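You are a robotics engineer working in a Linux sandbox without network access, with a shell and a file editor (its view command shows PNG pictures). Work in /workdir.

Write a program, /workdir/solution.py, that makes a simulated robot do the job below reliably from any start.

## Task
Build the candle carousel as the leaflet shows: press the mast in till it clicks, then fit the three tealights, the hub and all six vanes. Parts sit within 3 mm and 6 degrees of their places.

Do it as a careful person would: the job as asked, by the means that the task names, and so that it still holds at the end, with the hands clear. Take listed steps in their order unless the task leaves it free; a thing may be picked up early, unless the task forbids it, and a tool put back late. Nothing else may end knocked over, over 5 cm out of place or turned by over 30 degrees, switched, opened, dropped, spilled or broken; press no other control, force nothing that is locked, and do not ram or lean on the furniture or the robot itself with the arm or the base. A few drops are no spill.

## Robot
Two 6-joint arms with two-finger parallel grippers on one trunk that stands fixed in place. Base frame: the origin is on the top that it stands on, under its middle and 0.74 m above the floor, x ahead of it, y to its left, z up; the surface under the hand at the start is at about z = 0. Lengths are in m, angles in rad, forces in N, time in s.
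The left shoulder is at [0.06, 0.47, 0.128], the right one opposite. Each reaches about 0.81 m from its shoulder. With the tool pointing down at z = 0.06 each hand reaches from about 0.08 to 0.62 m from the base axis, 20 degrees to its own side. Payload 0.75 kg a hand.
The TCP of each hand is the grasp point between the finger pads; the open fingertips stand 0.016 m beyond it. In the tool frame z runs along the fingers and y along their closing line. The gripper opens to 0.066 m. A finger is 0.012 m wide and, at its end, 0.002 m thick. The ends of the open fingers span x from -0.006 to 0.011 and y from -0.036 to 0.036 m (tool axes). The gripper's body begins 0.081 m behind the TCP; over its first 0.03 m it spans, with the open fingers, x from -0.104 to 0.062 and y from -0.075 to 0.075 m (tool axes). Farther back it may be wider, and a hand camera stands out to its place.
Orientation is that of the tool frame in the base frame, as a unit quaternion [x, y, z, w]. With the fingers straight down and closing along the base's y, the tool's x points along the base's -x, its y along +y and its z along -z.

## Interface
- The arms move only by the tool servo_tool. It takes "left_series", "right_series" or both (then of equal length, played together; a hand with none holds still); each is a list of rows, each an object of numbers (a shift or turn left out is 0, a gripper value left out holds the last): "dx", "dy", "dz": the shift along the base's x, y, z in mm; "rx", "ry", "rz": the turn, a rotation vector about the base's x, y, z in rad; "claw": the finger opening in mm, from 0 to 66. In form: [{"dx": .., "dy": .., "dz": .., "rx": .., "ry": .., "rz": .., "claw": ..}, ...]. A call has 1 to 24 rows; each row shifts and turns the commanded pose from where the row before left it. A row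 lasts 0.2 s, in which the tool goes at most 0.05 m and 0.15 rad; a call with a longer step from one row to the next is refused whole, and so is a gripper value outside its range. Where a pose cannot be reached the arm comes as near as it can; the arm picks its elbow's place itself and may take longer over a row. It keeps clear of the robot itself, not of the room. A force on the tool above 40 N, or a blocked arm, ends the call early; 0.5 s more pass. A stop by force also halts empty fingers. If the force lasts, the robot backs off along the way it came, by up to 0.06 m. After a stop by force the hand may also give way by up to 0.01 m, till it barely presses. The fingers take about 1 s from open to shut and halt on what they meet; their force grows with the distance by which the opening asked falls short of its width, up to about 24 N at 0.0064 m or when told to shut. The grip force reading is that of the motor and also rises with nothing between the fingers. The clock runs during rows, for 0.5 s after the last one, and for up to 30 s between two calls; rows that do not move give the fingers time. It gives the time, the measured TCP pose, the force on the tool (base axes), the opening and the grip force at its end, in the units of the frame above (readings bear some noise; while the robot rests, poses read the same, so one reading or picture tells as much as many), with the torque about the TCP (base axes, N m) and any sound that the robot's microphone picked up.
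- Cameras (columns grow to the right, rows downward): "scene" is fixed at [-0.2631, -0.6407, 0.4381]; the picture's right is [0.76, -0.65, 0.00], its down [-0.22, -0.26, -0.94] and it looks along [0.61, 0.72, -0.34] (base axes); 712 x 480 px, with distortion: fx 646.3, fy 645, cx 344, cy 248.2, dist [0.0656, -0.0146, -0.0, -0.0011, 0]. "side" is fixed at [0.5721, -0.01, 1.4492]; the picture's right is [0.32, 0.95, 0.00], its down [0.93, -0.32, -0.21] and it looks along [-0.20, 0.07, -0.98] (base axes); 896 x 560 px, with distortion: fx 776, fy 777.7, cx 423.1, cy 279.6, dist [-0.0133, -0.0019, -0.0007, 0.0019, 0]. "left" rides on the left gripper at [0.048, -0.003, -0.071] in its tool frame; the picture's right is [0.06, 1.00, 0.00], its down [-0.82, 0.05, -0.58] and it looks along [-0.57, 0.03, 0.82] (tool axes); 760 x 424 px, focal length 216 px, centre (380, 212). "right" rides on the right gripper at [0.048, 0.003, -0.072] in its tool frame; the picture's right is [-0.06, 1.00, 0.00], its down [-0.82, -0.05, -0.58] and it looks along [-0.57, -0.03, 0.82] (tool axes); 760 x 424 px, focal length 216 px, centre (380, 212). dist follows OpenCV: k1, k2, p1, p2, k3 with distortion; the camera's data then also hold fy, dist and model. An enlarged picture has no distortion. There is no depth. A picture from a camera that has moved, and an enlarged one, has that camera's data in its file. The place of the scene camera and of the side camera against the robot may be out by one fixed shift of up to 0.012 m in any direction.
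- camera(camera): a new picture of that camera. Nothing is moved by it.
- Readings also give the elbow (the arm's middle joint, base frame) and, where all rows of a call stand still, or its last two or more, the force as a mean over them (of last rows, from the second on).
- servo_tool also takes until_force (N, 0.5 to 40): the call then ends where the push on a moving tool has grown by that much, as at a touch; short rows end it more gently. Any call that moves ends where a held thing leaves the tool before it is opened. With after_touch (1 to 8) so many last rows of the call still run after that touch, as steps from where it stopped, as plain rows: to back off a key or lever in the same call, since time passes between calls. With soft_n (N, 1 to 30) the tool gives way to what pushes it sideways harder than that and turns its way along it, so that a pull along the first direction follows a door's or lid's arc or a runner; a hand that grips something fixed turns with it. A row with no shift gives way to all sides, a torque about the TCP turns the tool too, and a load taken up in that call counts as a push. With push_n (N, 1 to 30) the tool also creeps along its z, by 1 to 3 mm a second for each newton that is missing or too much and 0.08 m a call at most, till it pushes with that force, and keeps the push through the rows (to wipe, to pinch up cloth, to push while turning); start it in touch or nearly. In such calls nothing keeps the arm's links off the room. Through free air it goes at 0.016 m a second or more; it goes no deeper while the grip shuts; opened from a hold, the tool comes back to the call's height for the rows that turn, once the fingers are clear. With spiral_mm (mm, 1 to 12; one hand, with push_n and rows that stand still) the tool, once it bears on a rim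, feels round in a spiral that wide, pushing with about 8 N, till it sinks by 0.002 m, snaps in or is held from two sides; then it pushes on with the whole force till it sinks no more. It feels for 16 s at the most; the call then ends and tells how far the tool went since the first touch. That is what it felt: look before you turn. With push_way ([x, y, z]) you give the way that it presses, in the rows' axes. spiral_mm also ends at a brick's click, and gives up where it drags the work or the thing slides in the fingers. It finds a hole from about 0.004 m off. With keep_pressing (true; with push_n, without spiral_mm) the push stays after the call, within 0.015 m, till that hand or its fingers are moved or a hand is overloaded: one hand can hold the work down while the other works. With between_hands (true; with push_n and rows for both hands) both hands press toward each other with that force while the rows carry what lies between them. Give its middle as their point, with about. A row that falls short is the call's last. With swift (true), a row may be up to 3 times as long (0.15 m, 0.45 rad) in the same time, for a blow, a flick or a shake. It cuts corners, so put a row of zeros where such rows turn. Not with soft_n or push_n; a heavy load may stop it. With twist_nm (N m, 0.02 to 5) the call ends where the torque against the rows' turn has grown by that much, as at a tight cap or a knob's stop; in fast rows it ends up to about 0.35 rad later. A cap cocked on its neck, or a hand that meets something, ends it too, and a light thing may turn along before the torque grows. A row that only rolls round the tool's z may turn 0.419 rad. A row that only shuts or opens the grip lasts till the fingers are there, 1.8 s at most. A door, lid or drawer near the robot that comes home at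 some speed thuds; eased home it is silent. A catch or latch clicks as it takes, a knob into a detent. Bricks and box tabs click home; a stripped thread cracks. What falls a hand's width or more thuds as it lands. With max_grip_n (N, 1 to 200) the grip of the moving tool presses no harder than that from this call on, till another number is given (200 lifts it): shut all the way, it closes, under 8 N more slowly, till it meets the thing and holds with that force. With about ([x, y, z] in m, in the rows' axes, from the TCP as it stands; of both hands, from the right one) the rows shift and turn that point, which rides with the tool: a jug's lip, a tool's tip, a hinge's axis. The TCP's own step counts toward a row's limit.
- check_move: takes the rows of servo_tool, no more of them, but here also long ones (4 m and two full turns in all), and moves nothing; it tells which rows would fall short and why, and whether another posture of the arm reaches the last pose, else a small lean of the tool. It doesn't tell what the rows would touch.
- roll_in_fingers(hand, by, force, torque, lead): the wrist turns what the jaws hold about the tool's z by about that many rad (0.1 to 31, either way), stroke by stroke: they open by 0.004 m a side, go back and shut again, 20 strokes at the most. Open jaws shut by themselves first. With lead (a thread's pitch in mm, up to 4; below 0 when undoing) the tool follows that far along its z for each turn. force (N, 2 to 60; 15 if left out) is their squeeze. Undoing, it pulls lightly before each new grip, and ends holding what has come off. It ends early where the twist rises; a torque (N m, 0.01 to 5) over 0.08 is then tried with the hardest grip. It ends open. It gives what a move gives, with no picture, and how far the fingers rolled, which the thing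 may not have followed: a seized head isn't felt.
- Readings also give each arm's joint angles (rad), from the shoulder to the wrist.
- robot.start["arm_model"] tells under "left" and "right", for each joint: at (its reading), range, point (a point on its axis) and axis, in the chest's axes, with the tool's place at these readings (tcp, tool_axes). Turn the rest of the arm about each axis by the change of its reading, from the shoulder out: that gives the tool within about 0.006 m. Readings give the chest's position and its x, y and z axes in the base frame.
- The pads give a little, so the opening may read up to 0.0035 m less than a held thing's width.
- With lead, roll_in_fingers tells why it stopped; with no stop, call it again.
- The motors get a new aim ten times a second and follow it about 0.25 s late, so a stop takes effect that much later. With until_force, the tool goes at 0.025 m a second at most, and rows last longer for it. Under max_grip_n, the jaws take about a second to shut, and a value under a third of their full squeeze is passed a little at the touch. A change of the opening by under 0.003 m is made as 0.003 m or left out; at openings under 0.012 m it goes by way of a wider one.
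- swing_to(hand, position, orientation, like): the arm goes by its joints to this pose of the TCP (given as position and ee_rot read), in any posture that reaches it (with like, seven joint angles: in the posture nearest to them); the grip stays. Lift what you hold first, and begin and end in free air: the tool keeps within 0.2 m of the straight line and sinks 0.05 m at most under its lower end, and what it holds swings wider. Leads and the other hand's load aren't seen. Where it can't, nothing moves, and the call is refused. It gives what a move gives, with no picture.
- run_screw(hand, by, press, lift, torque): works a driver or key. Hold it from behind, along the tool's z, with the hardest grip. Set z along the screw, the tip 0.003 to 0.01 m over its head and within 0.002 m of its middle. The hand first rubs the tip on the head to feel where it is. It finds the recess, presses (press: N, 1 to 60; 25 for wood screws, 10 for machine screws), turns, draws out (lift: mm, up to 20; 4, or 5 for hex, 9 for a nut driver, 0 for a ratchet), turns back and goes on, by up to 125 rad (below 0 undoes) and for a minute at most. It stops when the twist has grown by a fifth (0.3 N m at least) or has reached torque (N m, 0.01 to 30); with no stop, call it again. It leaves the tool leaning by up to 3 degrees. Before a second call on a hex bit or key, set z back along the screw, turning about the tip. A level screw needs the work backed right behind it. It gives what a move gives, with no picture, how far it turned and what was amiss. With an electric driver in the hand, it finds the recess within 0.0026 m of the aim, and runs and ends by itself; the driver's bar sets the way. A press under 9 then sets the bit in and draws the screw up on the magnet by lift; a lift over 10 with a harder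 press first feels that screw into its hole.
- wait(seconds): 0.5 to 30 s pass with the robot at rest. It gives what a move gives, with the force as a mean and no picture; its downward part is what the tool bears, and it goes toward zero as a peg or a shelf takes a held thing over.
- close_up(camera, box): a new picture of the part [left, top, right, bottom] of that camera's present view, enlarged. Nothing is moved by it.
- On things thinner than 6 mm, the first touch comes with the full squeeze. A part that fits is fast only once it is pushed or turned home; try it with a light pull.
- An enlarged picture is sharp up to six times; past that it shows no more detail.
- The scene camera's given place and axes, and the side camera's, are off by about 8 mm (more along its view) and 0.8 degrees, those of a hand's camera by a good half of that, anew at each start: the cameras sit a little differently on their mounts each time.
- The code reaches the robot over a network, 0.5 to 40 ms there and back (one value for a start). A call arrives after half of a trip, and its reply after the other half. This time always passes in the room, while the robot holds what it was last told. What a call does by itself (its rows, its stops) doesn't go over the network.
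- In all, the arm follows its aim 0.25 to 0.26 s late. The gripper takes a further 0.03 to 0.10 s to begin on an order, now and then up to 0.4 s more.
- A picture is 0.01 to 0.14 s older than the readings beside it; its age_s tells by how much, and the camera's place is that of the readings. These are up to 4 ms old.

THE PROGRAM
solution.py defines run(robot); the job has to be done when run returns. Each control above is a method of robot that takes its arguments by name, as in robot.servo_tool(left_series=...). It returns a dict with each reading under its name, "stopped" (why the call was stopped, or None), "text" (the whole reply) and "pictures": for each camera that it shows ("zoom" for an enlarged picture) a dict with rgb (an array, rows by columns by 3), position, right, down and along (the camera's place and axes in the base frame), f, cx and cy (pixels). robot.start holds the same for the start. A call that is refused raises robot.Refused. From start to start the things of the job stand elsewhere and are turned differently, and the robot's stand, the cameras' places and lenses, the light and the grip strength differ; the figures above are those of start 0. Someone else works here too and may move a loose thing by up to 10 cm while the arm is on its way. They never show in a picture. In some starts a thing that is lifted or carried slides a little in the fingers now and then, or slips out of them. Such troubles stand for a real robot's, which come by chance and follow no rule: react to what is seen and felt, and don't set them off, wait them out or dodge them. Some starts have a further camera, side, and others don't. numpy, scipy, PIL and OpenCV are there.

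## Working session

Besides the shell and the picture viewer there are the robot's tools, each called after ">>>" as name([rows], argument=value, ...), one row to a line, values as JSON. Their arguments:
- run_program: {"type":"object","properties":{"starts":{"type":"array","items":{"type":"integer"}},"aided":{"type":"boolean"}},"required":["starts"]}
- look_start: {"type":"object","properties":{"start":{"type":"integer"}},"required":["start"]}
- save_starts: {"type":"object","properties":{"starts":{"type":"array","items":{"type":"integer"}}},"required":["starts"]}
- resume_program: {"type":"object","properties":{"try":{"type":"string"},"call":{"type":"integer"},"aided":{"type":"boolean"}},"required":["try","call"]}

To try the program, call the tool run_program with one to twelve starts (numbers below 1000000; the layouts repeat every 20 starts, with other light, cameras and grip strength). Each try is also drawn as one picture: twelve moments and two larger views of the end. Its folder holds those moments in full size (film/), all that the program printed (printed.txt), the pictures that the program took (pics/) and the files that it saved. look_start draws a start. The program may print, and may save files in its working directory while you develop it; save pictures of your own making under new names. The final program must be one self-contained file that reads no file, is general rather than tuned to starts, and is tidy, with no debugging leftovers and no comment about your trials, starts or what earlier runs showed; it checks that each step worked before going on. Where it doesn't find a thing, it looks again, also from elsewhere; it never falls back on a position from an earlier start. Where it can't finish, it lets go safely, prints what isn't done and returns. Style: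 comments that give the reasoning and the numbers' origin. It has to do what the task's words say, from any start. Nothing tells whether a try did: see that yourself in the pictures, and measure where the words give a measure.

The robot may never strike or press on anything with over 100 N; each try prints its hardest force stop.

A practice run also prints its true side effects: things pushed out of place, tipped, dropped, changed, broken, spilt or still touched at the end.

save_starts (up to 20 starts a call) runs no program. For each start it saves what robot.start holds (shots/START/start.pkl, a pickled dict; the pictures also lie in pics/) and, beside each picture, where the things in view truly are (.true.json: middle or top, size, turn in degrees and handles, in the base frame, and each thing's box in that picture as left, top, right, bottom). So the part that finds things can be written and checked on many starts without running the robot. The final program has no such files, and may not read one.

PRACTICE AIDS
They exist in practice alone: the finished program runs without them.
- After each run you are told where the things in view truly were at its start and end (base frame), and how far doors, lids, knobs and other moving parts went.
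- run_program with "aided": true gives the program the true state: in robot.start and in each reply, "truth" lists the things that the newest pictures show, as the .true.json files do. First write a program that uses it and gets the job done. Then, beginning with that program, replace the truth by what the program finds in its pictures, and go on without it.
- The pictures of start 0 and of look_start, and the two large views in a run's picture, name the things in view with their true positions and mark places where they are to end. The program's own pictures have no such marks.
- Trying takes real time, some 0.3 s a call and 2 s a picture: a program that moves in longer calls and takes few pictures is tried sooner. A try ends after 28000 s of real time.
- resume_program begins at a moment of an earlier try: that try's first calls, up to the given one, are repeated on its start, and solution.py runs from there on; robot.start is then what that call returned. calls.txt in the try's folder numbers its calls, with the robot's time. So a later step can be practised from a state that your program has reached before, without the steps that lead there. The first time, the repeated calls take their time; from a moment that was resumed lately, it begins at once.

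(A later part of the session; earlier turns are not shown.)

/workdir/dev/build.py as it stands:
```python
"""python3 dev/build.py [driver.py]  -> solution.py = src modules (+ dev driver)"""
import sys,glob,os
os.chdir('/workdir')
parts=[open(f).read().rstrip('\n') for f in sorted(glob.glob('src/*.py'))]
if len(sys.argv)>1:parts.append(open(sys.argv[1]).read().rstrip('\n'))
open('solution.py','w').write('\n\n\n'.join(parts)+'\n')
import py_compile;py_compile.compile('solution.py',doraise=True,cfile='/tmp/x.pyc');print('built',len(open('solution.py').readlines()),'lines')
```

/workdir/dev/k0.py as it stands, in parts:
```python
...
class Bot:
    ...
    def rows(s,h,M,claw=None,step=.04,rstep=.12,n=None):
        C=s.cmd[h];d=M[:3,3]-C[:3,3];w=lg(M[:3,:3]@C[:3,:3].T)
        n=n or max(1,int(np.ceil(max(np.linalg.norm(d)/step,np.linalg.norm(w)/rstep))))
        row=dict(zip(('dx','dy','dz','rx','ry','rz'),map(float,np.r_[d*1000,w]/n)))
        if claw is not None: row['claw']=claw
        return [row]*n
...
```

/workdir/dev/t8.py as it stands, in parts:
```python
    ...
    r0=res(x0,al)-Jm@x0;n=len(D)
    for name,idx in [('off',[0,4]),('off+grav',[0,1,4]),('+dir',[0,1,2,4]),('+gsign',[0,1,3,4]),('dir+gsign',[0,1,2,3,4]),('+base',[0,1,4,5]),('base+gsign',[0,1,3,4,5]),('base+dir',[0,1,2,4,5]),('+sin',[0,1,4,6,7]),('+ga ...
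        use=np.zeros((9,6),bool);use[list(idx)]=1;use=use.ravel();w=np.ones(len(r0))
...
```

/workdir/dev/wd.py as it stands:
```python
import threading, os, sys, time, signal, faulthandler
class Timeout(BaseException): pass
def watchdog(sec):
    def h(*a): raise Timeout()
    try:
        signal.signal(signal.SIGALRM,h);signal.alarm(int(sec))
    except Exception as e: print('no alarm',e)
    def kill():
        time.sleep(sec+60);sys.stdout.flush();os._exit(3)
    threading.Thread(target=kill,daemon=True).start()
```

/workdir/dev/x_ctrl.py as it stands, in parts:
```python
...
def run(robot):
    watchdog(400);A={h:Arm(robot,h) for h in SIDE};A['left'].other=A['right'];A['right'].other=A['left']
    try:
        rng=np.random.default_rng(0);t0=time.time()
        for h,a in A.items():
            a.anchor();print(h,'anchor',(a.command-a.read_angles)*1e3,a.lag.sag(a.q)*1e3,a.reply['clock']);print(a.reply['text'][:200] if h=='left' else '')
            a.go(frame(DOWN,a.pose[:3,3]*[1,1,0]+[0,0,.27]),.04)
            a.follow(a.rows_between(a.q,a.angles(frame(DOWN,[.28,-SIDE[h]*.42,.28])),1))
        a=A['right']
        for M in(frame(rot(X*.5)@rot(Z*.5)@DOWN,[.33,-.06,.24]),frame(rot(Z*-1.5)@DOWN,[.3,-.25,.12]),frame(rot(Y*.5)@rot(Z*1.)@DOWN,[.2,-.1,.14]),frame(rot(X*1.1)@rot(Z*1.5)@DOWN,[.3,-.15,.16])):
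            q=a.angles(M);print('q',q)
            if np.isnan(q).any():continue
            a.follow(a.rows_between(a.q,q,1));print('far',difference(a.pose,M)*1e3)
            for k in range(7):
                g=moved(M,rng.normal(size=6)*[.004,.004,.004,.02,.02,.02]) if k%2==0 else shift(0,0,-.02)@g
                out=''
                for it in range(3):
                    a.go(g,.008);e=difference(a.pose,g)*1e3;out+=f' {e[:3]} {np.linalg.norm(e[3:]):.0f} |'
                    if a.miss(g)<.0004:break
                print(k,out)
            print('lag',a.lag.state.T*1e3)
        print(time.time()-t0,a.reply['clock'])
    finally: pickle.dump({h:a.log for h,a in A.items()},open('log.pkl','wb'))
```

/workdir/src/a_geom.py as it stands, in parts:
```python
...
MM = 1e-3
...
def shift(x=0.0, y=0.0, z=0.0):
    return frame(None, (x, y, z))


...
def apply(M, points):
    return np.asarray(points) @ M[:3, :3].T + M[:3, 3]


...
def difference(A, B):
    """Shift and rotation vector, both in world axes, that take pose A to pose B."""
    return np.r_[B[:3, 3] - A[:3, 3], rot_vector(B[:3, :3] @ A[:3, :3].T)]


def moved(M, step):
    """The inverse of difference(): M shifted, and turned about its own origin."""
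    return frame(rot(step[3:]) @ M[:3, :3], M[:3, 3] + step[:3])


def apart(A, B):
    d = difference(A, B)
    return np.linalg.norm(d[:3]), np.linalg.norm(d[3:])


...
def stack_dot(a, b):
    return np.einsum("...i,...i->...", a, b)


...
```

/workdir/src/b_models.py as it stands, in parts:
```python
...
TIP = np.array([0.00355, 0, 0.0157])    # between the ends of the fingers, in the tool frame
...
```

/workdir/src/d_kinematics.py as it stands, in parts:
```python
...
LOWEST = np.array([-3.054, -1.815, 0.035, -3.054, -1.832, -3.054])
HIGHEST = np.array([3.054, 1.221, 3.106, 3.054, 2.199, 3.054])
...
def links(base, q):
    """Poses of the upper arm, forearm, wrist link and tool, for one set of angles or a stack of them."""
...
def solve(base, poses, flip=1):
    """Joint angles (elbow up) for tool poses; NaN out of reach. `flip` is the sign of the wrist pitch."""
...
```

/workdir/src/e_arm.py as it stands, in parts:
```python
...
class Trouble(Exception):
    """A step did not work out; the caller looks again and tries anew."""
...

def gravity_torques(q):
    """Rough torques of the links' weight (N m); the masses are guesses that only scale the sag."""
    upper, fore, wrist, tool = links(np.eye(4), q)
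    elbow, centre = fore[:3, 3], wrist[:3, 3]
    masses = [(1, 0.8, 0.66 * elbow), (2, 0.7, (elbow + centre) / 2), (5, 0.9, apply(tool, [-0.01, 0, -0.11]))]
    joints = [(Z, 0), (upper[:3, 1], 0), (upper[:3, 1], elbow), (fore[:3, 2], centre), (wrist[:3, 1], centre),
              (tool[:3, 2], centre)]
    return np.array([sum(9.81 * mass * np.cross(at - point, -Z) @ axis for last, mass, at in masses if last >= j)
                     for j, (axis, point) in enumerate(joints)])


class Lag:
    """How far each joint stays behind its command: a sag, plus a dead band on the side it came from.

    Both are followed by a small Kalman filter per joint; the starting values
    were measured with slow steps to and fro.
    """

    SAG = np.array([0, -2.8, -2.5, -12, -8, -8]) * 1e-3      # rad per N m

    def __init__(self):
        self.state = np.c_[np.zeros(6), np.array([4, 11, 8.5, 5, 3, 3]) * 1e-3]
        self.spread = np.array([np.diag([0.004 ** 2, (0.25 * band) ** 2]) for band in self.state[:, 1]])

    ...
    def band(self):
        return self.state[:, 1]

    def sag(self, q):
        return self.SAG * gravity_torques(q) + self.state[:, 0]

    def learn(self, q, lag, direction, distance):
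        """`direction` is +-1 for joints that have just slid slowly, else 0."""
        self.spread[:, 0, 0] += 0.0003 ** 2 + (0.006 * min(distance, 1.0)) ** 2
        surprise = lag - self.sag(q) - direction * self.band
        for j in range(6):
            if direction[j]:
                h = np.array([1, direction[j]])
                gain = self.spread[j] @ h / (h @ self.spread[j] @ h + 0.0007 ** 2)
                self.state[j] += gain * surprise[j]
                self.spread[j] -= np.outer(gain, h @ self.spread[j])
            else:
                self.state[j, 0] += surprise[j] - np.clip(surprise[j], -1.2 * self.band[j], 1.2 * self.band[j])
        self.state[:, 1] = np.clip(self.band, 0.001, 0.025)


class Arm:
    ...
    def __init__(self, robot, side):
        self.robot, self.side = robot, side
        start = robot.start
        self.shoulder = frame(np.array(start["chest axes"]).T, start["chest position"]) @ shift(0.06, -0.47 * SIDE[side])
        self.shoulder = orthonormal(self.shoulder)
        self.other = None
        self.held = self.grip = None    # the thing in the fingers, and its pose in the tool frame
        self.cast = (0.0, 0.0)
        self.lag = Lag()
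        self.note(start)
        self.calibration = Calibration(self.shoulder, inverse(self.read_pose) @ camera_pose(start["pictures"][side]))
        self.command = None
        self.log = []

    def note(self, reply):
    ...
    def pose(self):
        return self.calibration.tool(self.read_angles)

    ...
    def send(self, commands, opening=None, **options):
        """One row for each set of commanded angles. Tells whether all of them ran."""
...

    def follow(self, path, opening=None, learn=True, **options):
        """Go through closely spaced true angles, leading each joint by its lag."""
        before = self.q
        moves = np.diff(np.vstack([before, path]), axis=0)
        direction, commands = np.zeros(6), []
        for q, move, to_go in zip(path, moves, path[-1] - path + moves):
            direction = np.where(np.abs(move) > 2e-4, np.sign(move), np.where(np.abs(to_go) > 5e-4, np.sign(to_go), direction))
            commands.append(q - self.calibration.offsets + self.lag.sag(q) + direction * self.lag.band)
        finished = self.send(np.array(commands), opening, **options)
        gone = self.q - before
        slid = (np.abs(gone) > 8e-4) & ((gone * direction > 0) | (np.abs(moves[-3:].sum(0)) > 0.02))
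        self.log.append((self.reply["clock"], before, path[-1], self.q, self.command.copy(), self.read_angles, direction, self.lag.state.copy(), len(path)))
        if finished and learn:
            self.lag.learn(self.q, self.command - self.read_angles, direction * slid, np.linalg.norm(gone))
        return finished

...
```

```bash
cd /workdir; python3 - <<'EOF'
s=open('src/e_arm.py').read()
a=s.index("def gravity_torques");b=s.index("class Lag")
s=s[:a]+'''def joint_axes(base, q):
    """Directions of the six joint axes, a point on each, and the link poses."""
    upper, fore, wrist, tool = poses = links(base, q)
    axes = np.array([base[:3, 2], upper[:3, 1], upper[:3, 1], fore[:3, 2], wrist[:3, 1], tool[:3, 2]])
    return axes, poses[[0, 0, 1, 2, 2, 2], :3, 3], poses


def gravity_torques(q):
    """Rough torques of the links' weight (N m); the masses are guesses that only scale the sag."""
    axes, points, poses = joint_axes(np.eye(4), q)
    torques = np.zeros(6)
    for joints, mass, at in ((2, 0.8, 0.66 * points[2]), (3, 0.7, (points[2] + points[3]) / 2),
                             (6, 0.9, apply(poses[3], [-0.01, 0, -0.11]))):
        torques[:joints] += 9.81 * mass * stack_dot(np.cross(Z, at - points), axes)[:joints]
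    return torques


'''+s[b:]
s=s.replace("np.array([4, 11, 8.5, 5, 3, 3]) * 1e-3]","np.array([2, 10.5, 7, 2.5, 3, 2]) * 1e-3]")
s=s.replace("(0.25 * band) ** 2]) for band in self.state[:, 1]])","0.001 ** 2])] * 6)")
s=s.replace("0.0007 ** 2","0.002 ** 2").replace("0.0003 ** 2 + (0.006 * min(distance, 1.0)) ** 2","0.0003 ** 2 + (0.003 * min(distance, 1.0)) ** 2")
s=s.replace("np.clip(surprise[j], -1.2 * self.band[j], 1.2 * self.band[j])","np.clip(surprise[j], -self.band[j] - 0.004, self.band[j] + 0.004)")
a=s.index("    def follow(")
s=s[:a]+'''    def follow(self, path, opening=None, learn=True, rest=1, **options):
        """Go through closely spaced true angles, leading each joint by its lag; then rest for some rows."""
        before, command = self.q, self.command
        direction, commands = np.zeros(6), []
        for q, move in zip(path, np.diff(np.vstack([before, path]), axis=0)):
            direction = np.where(np.abs(move) > 1e-4, np.sign(move), direction)
            lead = self.lag.sag(q) + direction * self.lag.band
            command = np.where(direction != 0, q - self.calibration.offsets + lead, command)
            commands.append(command)
        finished = self.send(np.array(commands + [command] * rest), opening, **options)
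        gone = self.q - before
        if finished and learn:
            self.lag.learn(self.q, command - self.read_angles, direction * (np.abs(gone) > 0.002), np.linalg.norm(gone))
        return finished

    def line(self, goal, step):
        """True angles along a straight line of the tool, `step` (m) apart."""
        start = self.pose
        d = difference(start, goal)
        count = math.ceil(max(np.linalg.norm(d[:3]) / step, np.linalg.norm(d[3:]) / min(8 * step, 0.11), 1))
        poses = np.array([moved(start, d * k / count) for k in range(1, count + 1)])
        path = solve(self.calibration.base, poses, np.sign(self.q[4]) or 1)
        read = path - self.calibration.offsets
        if not (np.all((read > LOWEST + 0.02) & (read < HIGHEST - 0.02))
                and np.abs(np.diff(np.vstack([self.q, path]), axis=0)).max() < 0.5):
            raise Trouble("a short straight move is out of reach")
        return path

    def spare_big_joints(self, path, point):
        """Leave out joint moves that are too small to be made, and let the wrist make up for them.

        A joint slips by 3 to 5 mrad at the least. At the waist that is 2 mm,
        at the wrist under 1 mm, for a lean that doesn't matter.
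        """
        now = self.q
        stay = np.abs(path - now).max(0) < [0.006, 0.004, 0.004, 0, 0, 0.008]
        path = np.where(stay, now, path), path[-1]
        goal, (axes, points, poses) = self.tool(path[1]), joint_axes(self.calibration.base, path[0][-1])
        at = apply(poses[3], point)
        weights = 1 / np.array([0.3 * MM, 0.3 * MM, 1 * MM, 0.015, 0.015, 0.015])
        slope = np.c_[np.cross(axes, at - points), axes].T * weights[:, None] * ~stay
        miss = np.r_[apply(goal, point) - at, difference(poses[3], goal)[3:]] * weights
        change = np.linalg.solve(slope.T @ slope + np.eye(6) / 0.03 ** 2, slope.T @ miss)
        path = path[0] + np.linspace(0, 1, len(path[0]) + 1)[1:, None] * change
        return np.where(np.abs(path - now).max(0) < 0.0015, now, path)

    def go(self, goal, step=0.012, within=None, point=TIP, **options):
        """Move straight to a pose; with `within` (m), correct till `point` of the tool is that near."""
        finished = self.follow(self.spare_big_joints(self.line(goal, step), point), **options)
        for _ in range(4 if within else 0):
            if not finished or self.miss(goal, point) < within:
                break
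            finished = self.follow(self.spare_big_joints(self.line(goal, step), point))
        return finished

    def miss(self, goal, point=TIP):
        """How far a point of the tool is from where it should be; height counts half."""
        return np.linalg.norm((apply(self.pose, point) - apply(goal, point)) * [1, 1, 0.5])
'''
s=s.replace("        self.log = []\n","")
open('src/e_arm.py','w').write(s)
s=open('dev/x_ctrl.py').read()
s=s.replace("e=difference(a.pose,g)*1e3;out+=f' {e[:3]} {np.linalg.norm(e[3:]):.0f} |'","e=difference(a.pose@shift(*TIP),g@shift(*TIP))*1e3;out+=f' {e[:3]} {np.linalg.norm(e[3:]):.0f} |';E.setdefault((k%2,it),[]).append(e)")
s=s.replace("a.miss(g)<.0004","a.miss(g)<.0006").replace("rng=np","E={};rng=np").replace("print(k,out)","pass").replace("print(time.time()-t0,a.reply['clock'])","print(time.time()-t0,a.reply['clock'])\n        for k in sorted(E):print(k,len(E[k]),np.sqrt(np.mean(np.square(E[k]),0)))")
s=s.replace("finally: pickle.dump({h:a.log for h,a in A.items()},open('log.pkl','wb'))","finally: pass").replace(";print('q',q)","").replace("range(7)","range(9)")
open('dev/x_ctrl.py','w').write(s)
EOF
python3 dev/build.py dev/x_ctrl.py
```

```text
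built 988 lines
```

>>> run_program(starts=[3,14,7])

```text
start 3: the program ran to its end; ended at 116 s after 97 calls; force stops 0; side effects: none; picture: runs/009_start3/film.png
truly, at the start (base frame, m): red heart tealight middle [0.15, 0.007, 0.012], turned 154.0 degrees; red heart tealight middle [0.232, 0.376, 0.021], turned 94.0 degrees; red heart tealight middle [0.231, 0.086, 0.021], turned 177.0 degrees; fan hub middle [0.391, 0.353, 0.026], turned 135.0 degrees; petal vane middle [0.186, 0.153, 0.01], turned 77.0 degrees; petal vane middle [0.347, -0.116, 0.019], turned 81.0 degrees; petal vane middle [0.504, -0.011, 0.019], turned -104.0 degrees; petal vane middle [0.235, -0.368, 0.014], turned -161.0 degrees; petal vane middle [0.344, -0.326, 0.019], turned -108.0 degrees; petal vane middle [0.467, -0.297, 0.018], turned -151.0 degrees; brass mast middle [0.443, 0.18, 0.088], turned -90.0 degrees; carousel base middle [0.363, 0.03, 0.019], turned -90.0 degrees; teal work board middle [0.373, 0.03, 0.014], turned -90.0 degrees; candle carousel leaflet middle [0.642, 0.046, 0.133], turned -89.0 degrees
truly, at the end (base frame, m): red heart tealight middle [0.15, 0.007, 0.012], turned 154.0 degrees; red heart tealight middle [0.232, 0.376, 0.021], turned 94.0 degrees; red heart tealight middle [0.231, 0.086, 0.021], turned 177.0 degrees; fan hub middle [0.391, 0.353, 0.026], turned 135.0 degrees; petal vane middle [0.186, 0.153, 0.01], turned 77.0 degrees; petal vane middle [0.347, -0.116, 0.019], turned 81.0 degrees; petal vane middle [0.504, -0.011, 0.019], turned -104.0 degrees; petal vane middle [0.235, -0.368, 0.014], turned -161.0 degrees; petal vane middle [0.344, -0.326, 0.019], turned -108.0 degrees; petal vane middle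 [0.467, -0.297, 0.018], turned -151.0 degrees; brass mast middle [0.443, 0.18, 0.088], turned -90.0 degrees; carousel base middle [0.363, 0.03, 0.019], turned -90.0 degrees; teal work board middle [0.373, 0.03, 0.014], turned -90.0 degrees; candle carousel leaflet middle [0.642, 0.046, 0.133], turned -89.0 degrees
left anchor [ -0.47 -13.94 -11.86   0.48  -2.64  -0.49] [  0.   -15.81  -9.33   0.71  -0.42  -0.01] 0.8
clock: 0.8
left_position: [0.3555, 0.2184, 0.2242]
left_ee_rot: [0.002, 1.0, 0.007, -0.006]
left_contact_force: [-2.3, 2.3, -3.2]
left_wrist_torque: [-0.11, -0.08, 0.0]
left_opening: 0.0659
left_finge
right anchor [  0.31 -19.68  -9.36  -0.83  -0.28   0.32] [  0.   -19.76  -9.24  -0.84  -0.32   0.01] 4.5

far [ 0.6   2.7  -1.   -1.27 -0.46  7.42]
lag [[ 0.43  1.04  0.   -0.16  0.97  2.28]
 [ 2.06 12.82  8.78  1.42  3.45  2.99]]
far [ 0.6   1.   -0.7  -4.39  4.09 -1.36]
lag [[-0.09 -0.25  1.47  2.42  1.46 -2.91]
 [ 2.05 10.89  7.92  1.09  2.91  2.9 ]]
far [ 0.1  -0.2  -1.7  -6.05 -0.53 -2.42]
lag [[ 1.35 -1.11 -0.27 -2.63  0.3   2.32]
 [ 2.08 11.54  7.6   1.18  2.78  2.79]]
far [-0.1   1.   -0.1   0.78  0.47 -5.8 ]
lag [[-0.92 -1.77  1.53 -3.34 -3.16  4.91]
 [ 2.29 10.9   7.54  1.51  2.89  2.67]]
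114.83068442344666 115.6
(0, 0) 20 [0.84 0.68 1.06 3.8  5.19 3.98]
(0, 1) 18 [0.69 0.63 0.89 3.4  5.08 3.09]
(0, 2) 13 [0.56 0.68 1.09 3.67 6.98 2.59]
(1, 0) 16 [0.52 0.35 1.16 4.04 5.2  4.01]
(1, 1) 11 [0.45 0.36 1.66 4.16 5.07 4.49]
(1, 2) 9 [0.44 0.52 1.54 4.07 2.63 4.46]

start 14: the program ran to its end; ended at 122 s after 105 calls; force stops 0; side effects: none; picture: runs/009_start14/film.png
truly, at the start (base frame, m): red heart tealight middle [0.233, 0.32, 0.021], turned 32.0 degrees; red heart tealight middle [0.164, -0.07, 0.021], turned -171.0 degrees; red heart tealight middle [0.159, 0.17, 0.02], turned 34.0 degrees; fan hub middle [0.425, 0.175, 0.026], turned -167.0 degrees; petal vane middle [0.159, -0.306, 0.01], turned 69.0 degrees; petal vane middle [0.308, -0.246, 0.029], turned -90.0 degrees; petal vane middle [0.387, -0.191, 0.021], turned -4.0 degrees; petal vane middle [0.26, -0.437, 0.015], turned 99.0 degrees; petal vane middle [0.468, -0.311, 0.019], turned 168.0 degrees; petal vane middle [0.38, -0.415, 0.019], turned -134.0 degrees; brass mast middle [0.393, 0.08, 0.088], turned -90.0 degrees; carousel base middle [0.313, -0.07, 0.019], turned -90.0 degrees; teal work board middle [0.323, -0.07, 0.014], turned -90.0 degrees; candle carousel leaflet middle [0.603, -0.059, 0.133], turned -90.0 degrees
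truly, at the end (base frame, m): red heart tealight middle [0.233, 0.32, 0.021], turned 32.0 degrees; red heart tealight middle [0.164, -0.07, 0.021], turned -171.0 degrees; red heart tealight middle [0.159, 0.17, 0.02], turned 34.0 degrees; fan hub middle [0.425, 0.175, 0.026], turned -167.0 degrees; petal vane middle [0.159, -0.306, 0.01], turned 69.0 degrees; petal vane middle [0.308, -0.246, 0.029], turned -90.0 degrees; petal vane middle [0.387, -0.191, 0.021], turned -4.0 degrees; petal vane middle [0.26, -0.437, 0.015], turned 99.0 degrees; petal vane middle [0.468, -0.311, 0.019], turned 168.0 degrees; petal vane middle [0.38, -0.415, 0.019], turned -134.0 degrees; brass mast middle [0.393, 0.08, 0.088], turned -90.0 degrees; carousel base middle [0.313, -0.07, 0.019], turned -90.0 degrees; teal work board middle [0.323, -0.07, 0.014], turned -90.0 degrees; candle carousel leaflet middle [0.603, -0.059, 0.133], turned -90.0 degrees
left anchor [  0.13 -20.68  -8.24   0.83  -0.9    0.12] [  0.   -20.28  -9.22   0.83  -0.33  -0.01] 0.8
clock: 0.8
left_position: [0.3381, 0.0978, 0.2228]
left_ee_rot: [0.003, 1.0, 0.006, -0.005]
left_contact_force: [2.0, -2.7, 0.8]
left_wrist_torque: [0.1, 0.07, 0.0]
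left_opening: 0.066
left_finger_for
right anchor [  0.   -16.03  -9.03  -0.43  -0.88   0.  ] [  0.   -16.02  -9.37  -0.43  -0.55   0.  ] 5.1

far [ 0.9   1.5  -0.8   2.38  5.86 -5.48]
lag [[ 0.94  3.68 -4.1  -1.1   3.52  0.25]
 [ 2.47 10.9   7.08  1.83  3.07  2.45]]
far [-1.8  -1.5  -1.9   1.26  4.29  1.47]
lag [[-0.78  0.9  -0.98  0.78  0.72  1.42]
 [ 2.79 10.07  7.6   1.37  3.52  2.27]]
far [ 0.7   0.5  -0.2  -1.56  3.62  4.84]
lag [[-0.88  2.56 -4.45  0.25  2.27  0.18]
 [ 2.78 11.39  7.93  1.71  3.77  2.13]]
far [-2.4   1.   -3.   -5.46 -0.89 -3.2 ]
lag [[-0.04  0.71  1.63 -0.49 -0.18 -2.44]
 [ 2.32 10.9   7.81  2.38  3.74  2.43]]
129.04778337478638 122.3
(0, 0) 20 [1.12 0.89 1.16 3.47 5.23 2.99]
(0, 1) 19 [0.74 0.64 1.02 4.14 5.8  4.18]
(0, 2) 17 [0.96 0.99 1.03 4.06 5.11 3.8 ]
(1, 0) 16 [0.64 0.47 1.71 3.48 3.84 5.04]
(1, 1) 13 [0.64 0.6  1.76 3.98 3.6  3.87]
(1, 2) 10 [0.49 0.57 1.39 3.81 4.38 3.88]

start 7: the program ran to its end; ended at 128 s after 109 calls; force stops 0; side effects: none; picture: runs/009_start7/film.png
truly, at the start (base frame, m): red heart tealight middle [0.144, -0.078, 0.012], turned -174.0 degrees; red heart tealight middle [0.199, 0.052, 0.017], turned 73.0 degrees; red heart tealight middle [0.274, 0.324, 0.021], turned 37.0 degrees; fan hub middle [0.424, 0.323, 0.026], turned 48.0 degrees; petal vane middle [0.278, -0.197, 0.017], turned -23.0 degrees; petal vane middle [0.358, -0.195, 0.029], turned -90.0 degrees; petal vane middle [0.437, -0.148, 0.03], turned 25.0 degrees; petal vane middle [0.206, -0.297, 0.012], turned 1.0 degrees; petal vane middle [0.543, -0.357, 0.01], turned -117.0 degrees; petal vane middle [0.387, -0.326, 0.019], turned 161.0 degrees; brass mast middle [0.443, 0.13, 0.088], turned -90.0 degrees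; carousel base middle [0.363, -0.02, 0.019], turned -90.0 degrees; teal work board middle [0.373, -0.02, 0.014], turned -90.0 degrees; candle carousel leaflet middle [0.649, -0.04, 0.133], turned -89.0 degrees
truly, at the end (base frame, m): red heart tealight middle [0.144, -0.078, 0.012], turned -174.0 degrees; red heart tealight middle [0.199, 0.052, 0.017], turned 73.0 degrees; red heart tealight middle [0.274, 0.324, 0.021], turned 37.0 degrees; fan hub middle [0.424, 0.323, 0.026], turned 48.0 degrees; petal vane middle [0.278, -0.197, 0.017], turned -23.0 degrees; petal vane middle [0.358, -0.195, 0.029], turned -90.0 degrees; petal vane middle [0.437, -0.148, 0.03], turned 25.0 degrees; petal vane middle [0.206, -0.297, 0.012], turned 1.0 degrees; petal vane middle [0.543, -0.357, 0.01], turned -117.0 degrees; petal vane middle [0.387, -0.326, 0.019], turned 161.0 degrees; brass mast middle [0.443, 0.13, 0.088], turned -90.0 degrees; carousel base middle [0.363, -0.02, 0.019], turned -90.0 degrees; teal work board middle [0.373, -0.02, 0.014], turned -90.0 degrees; candle carousel leaflet middle [0.649, -0.04, 0.133], turned -89.0 degrees
left anchor [ -0.25 -23.58  -3.52   1.29  -6.51  -0.19] [  0.   -21.4   -9.13   0.85  -0.28  -0.01] 0.8
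clock: 0.8
left_position: [0.3429, 0.0802, 0.2227]
left_ee_rot: [0.003, 1.0, 0.009, -0.006]
left_contact_force: [1.0, -0.7, 0.1]
left_wrist_torque: [0.13, 0.08, 0.0]
left_opening: 0.0659
left_finger_f
right anchor [ -0.04 -14.53  -8.42  -0.33  -3.69  -0.02] [  0.   -14.03  -9.31  -0.64  -0.45   0.01] 5.3

far [ 0.8   0.6   0.   -1.03  0.5   3.66]
lag [[-0.71  1.58 -2.02  2.83  3.53 -0.79]
 [ 2.33 12.29  9.14  1.79  3.24  1.11]]
far [ 0.6  -0.8   0.2  -1.36 -1.46 -4.19]
lag [[-2.25  0.97 -1.1   1.42  0.85 -2.05]
 [ 2.22 11.52  8.43  1.64  2.82  1.13]]
far [-0.8  -0.3  -0.8  -1.98  1.52 -0.66]
lag [[-0.1  -0.13  0.55 -1.68 -0.53 -0.98]
 [ 2.25 12.17  8.18  1.72  2.85  1.72]]
far [ 1.    0.3  -0.3  -2.4   1.26 -6.91]
lag [[ 1.57  0.1   0.21 -1.5  -3.42  1.5 ]
 [ 2.51 11.48  8.24  1.99  2.97  2.17]]
129.88554739952087 128.0
(0, 0) 20 [0.96 0.62 1.23 4.08 5.05 3.48]
(0, 1) 17 [0.72 0.55 1.3  3.86 6.49 3.15]
(0, 2) 16 [0.78 0.45 1.27 2.98 6.96 4.55]
(1, 0) 16 [0.79 0.55 1.05 4.22 4.68 5.45]
(1, 1) 15 [0.71 0.41 0.88 4.31 4.37 4.49]
(1, 2) 15 [0.43 0.5  1.06 4.63 4.66 4.01]
```

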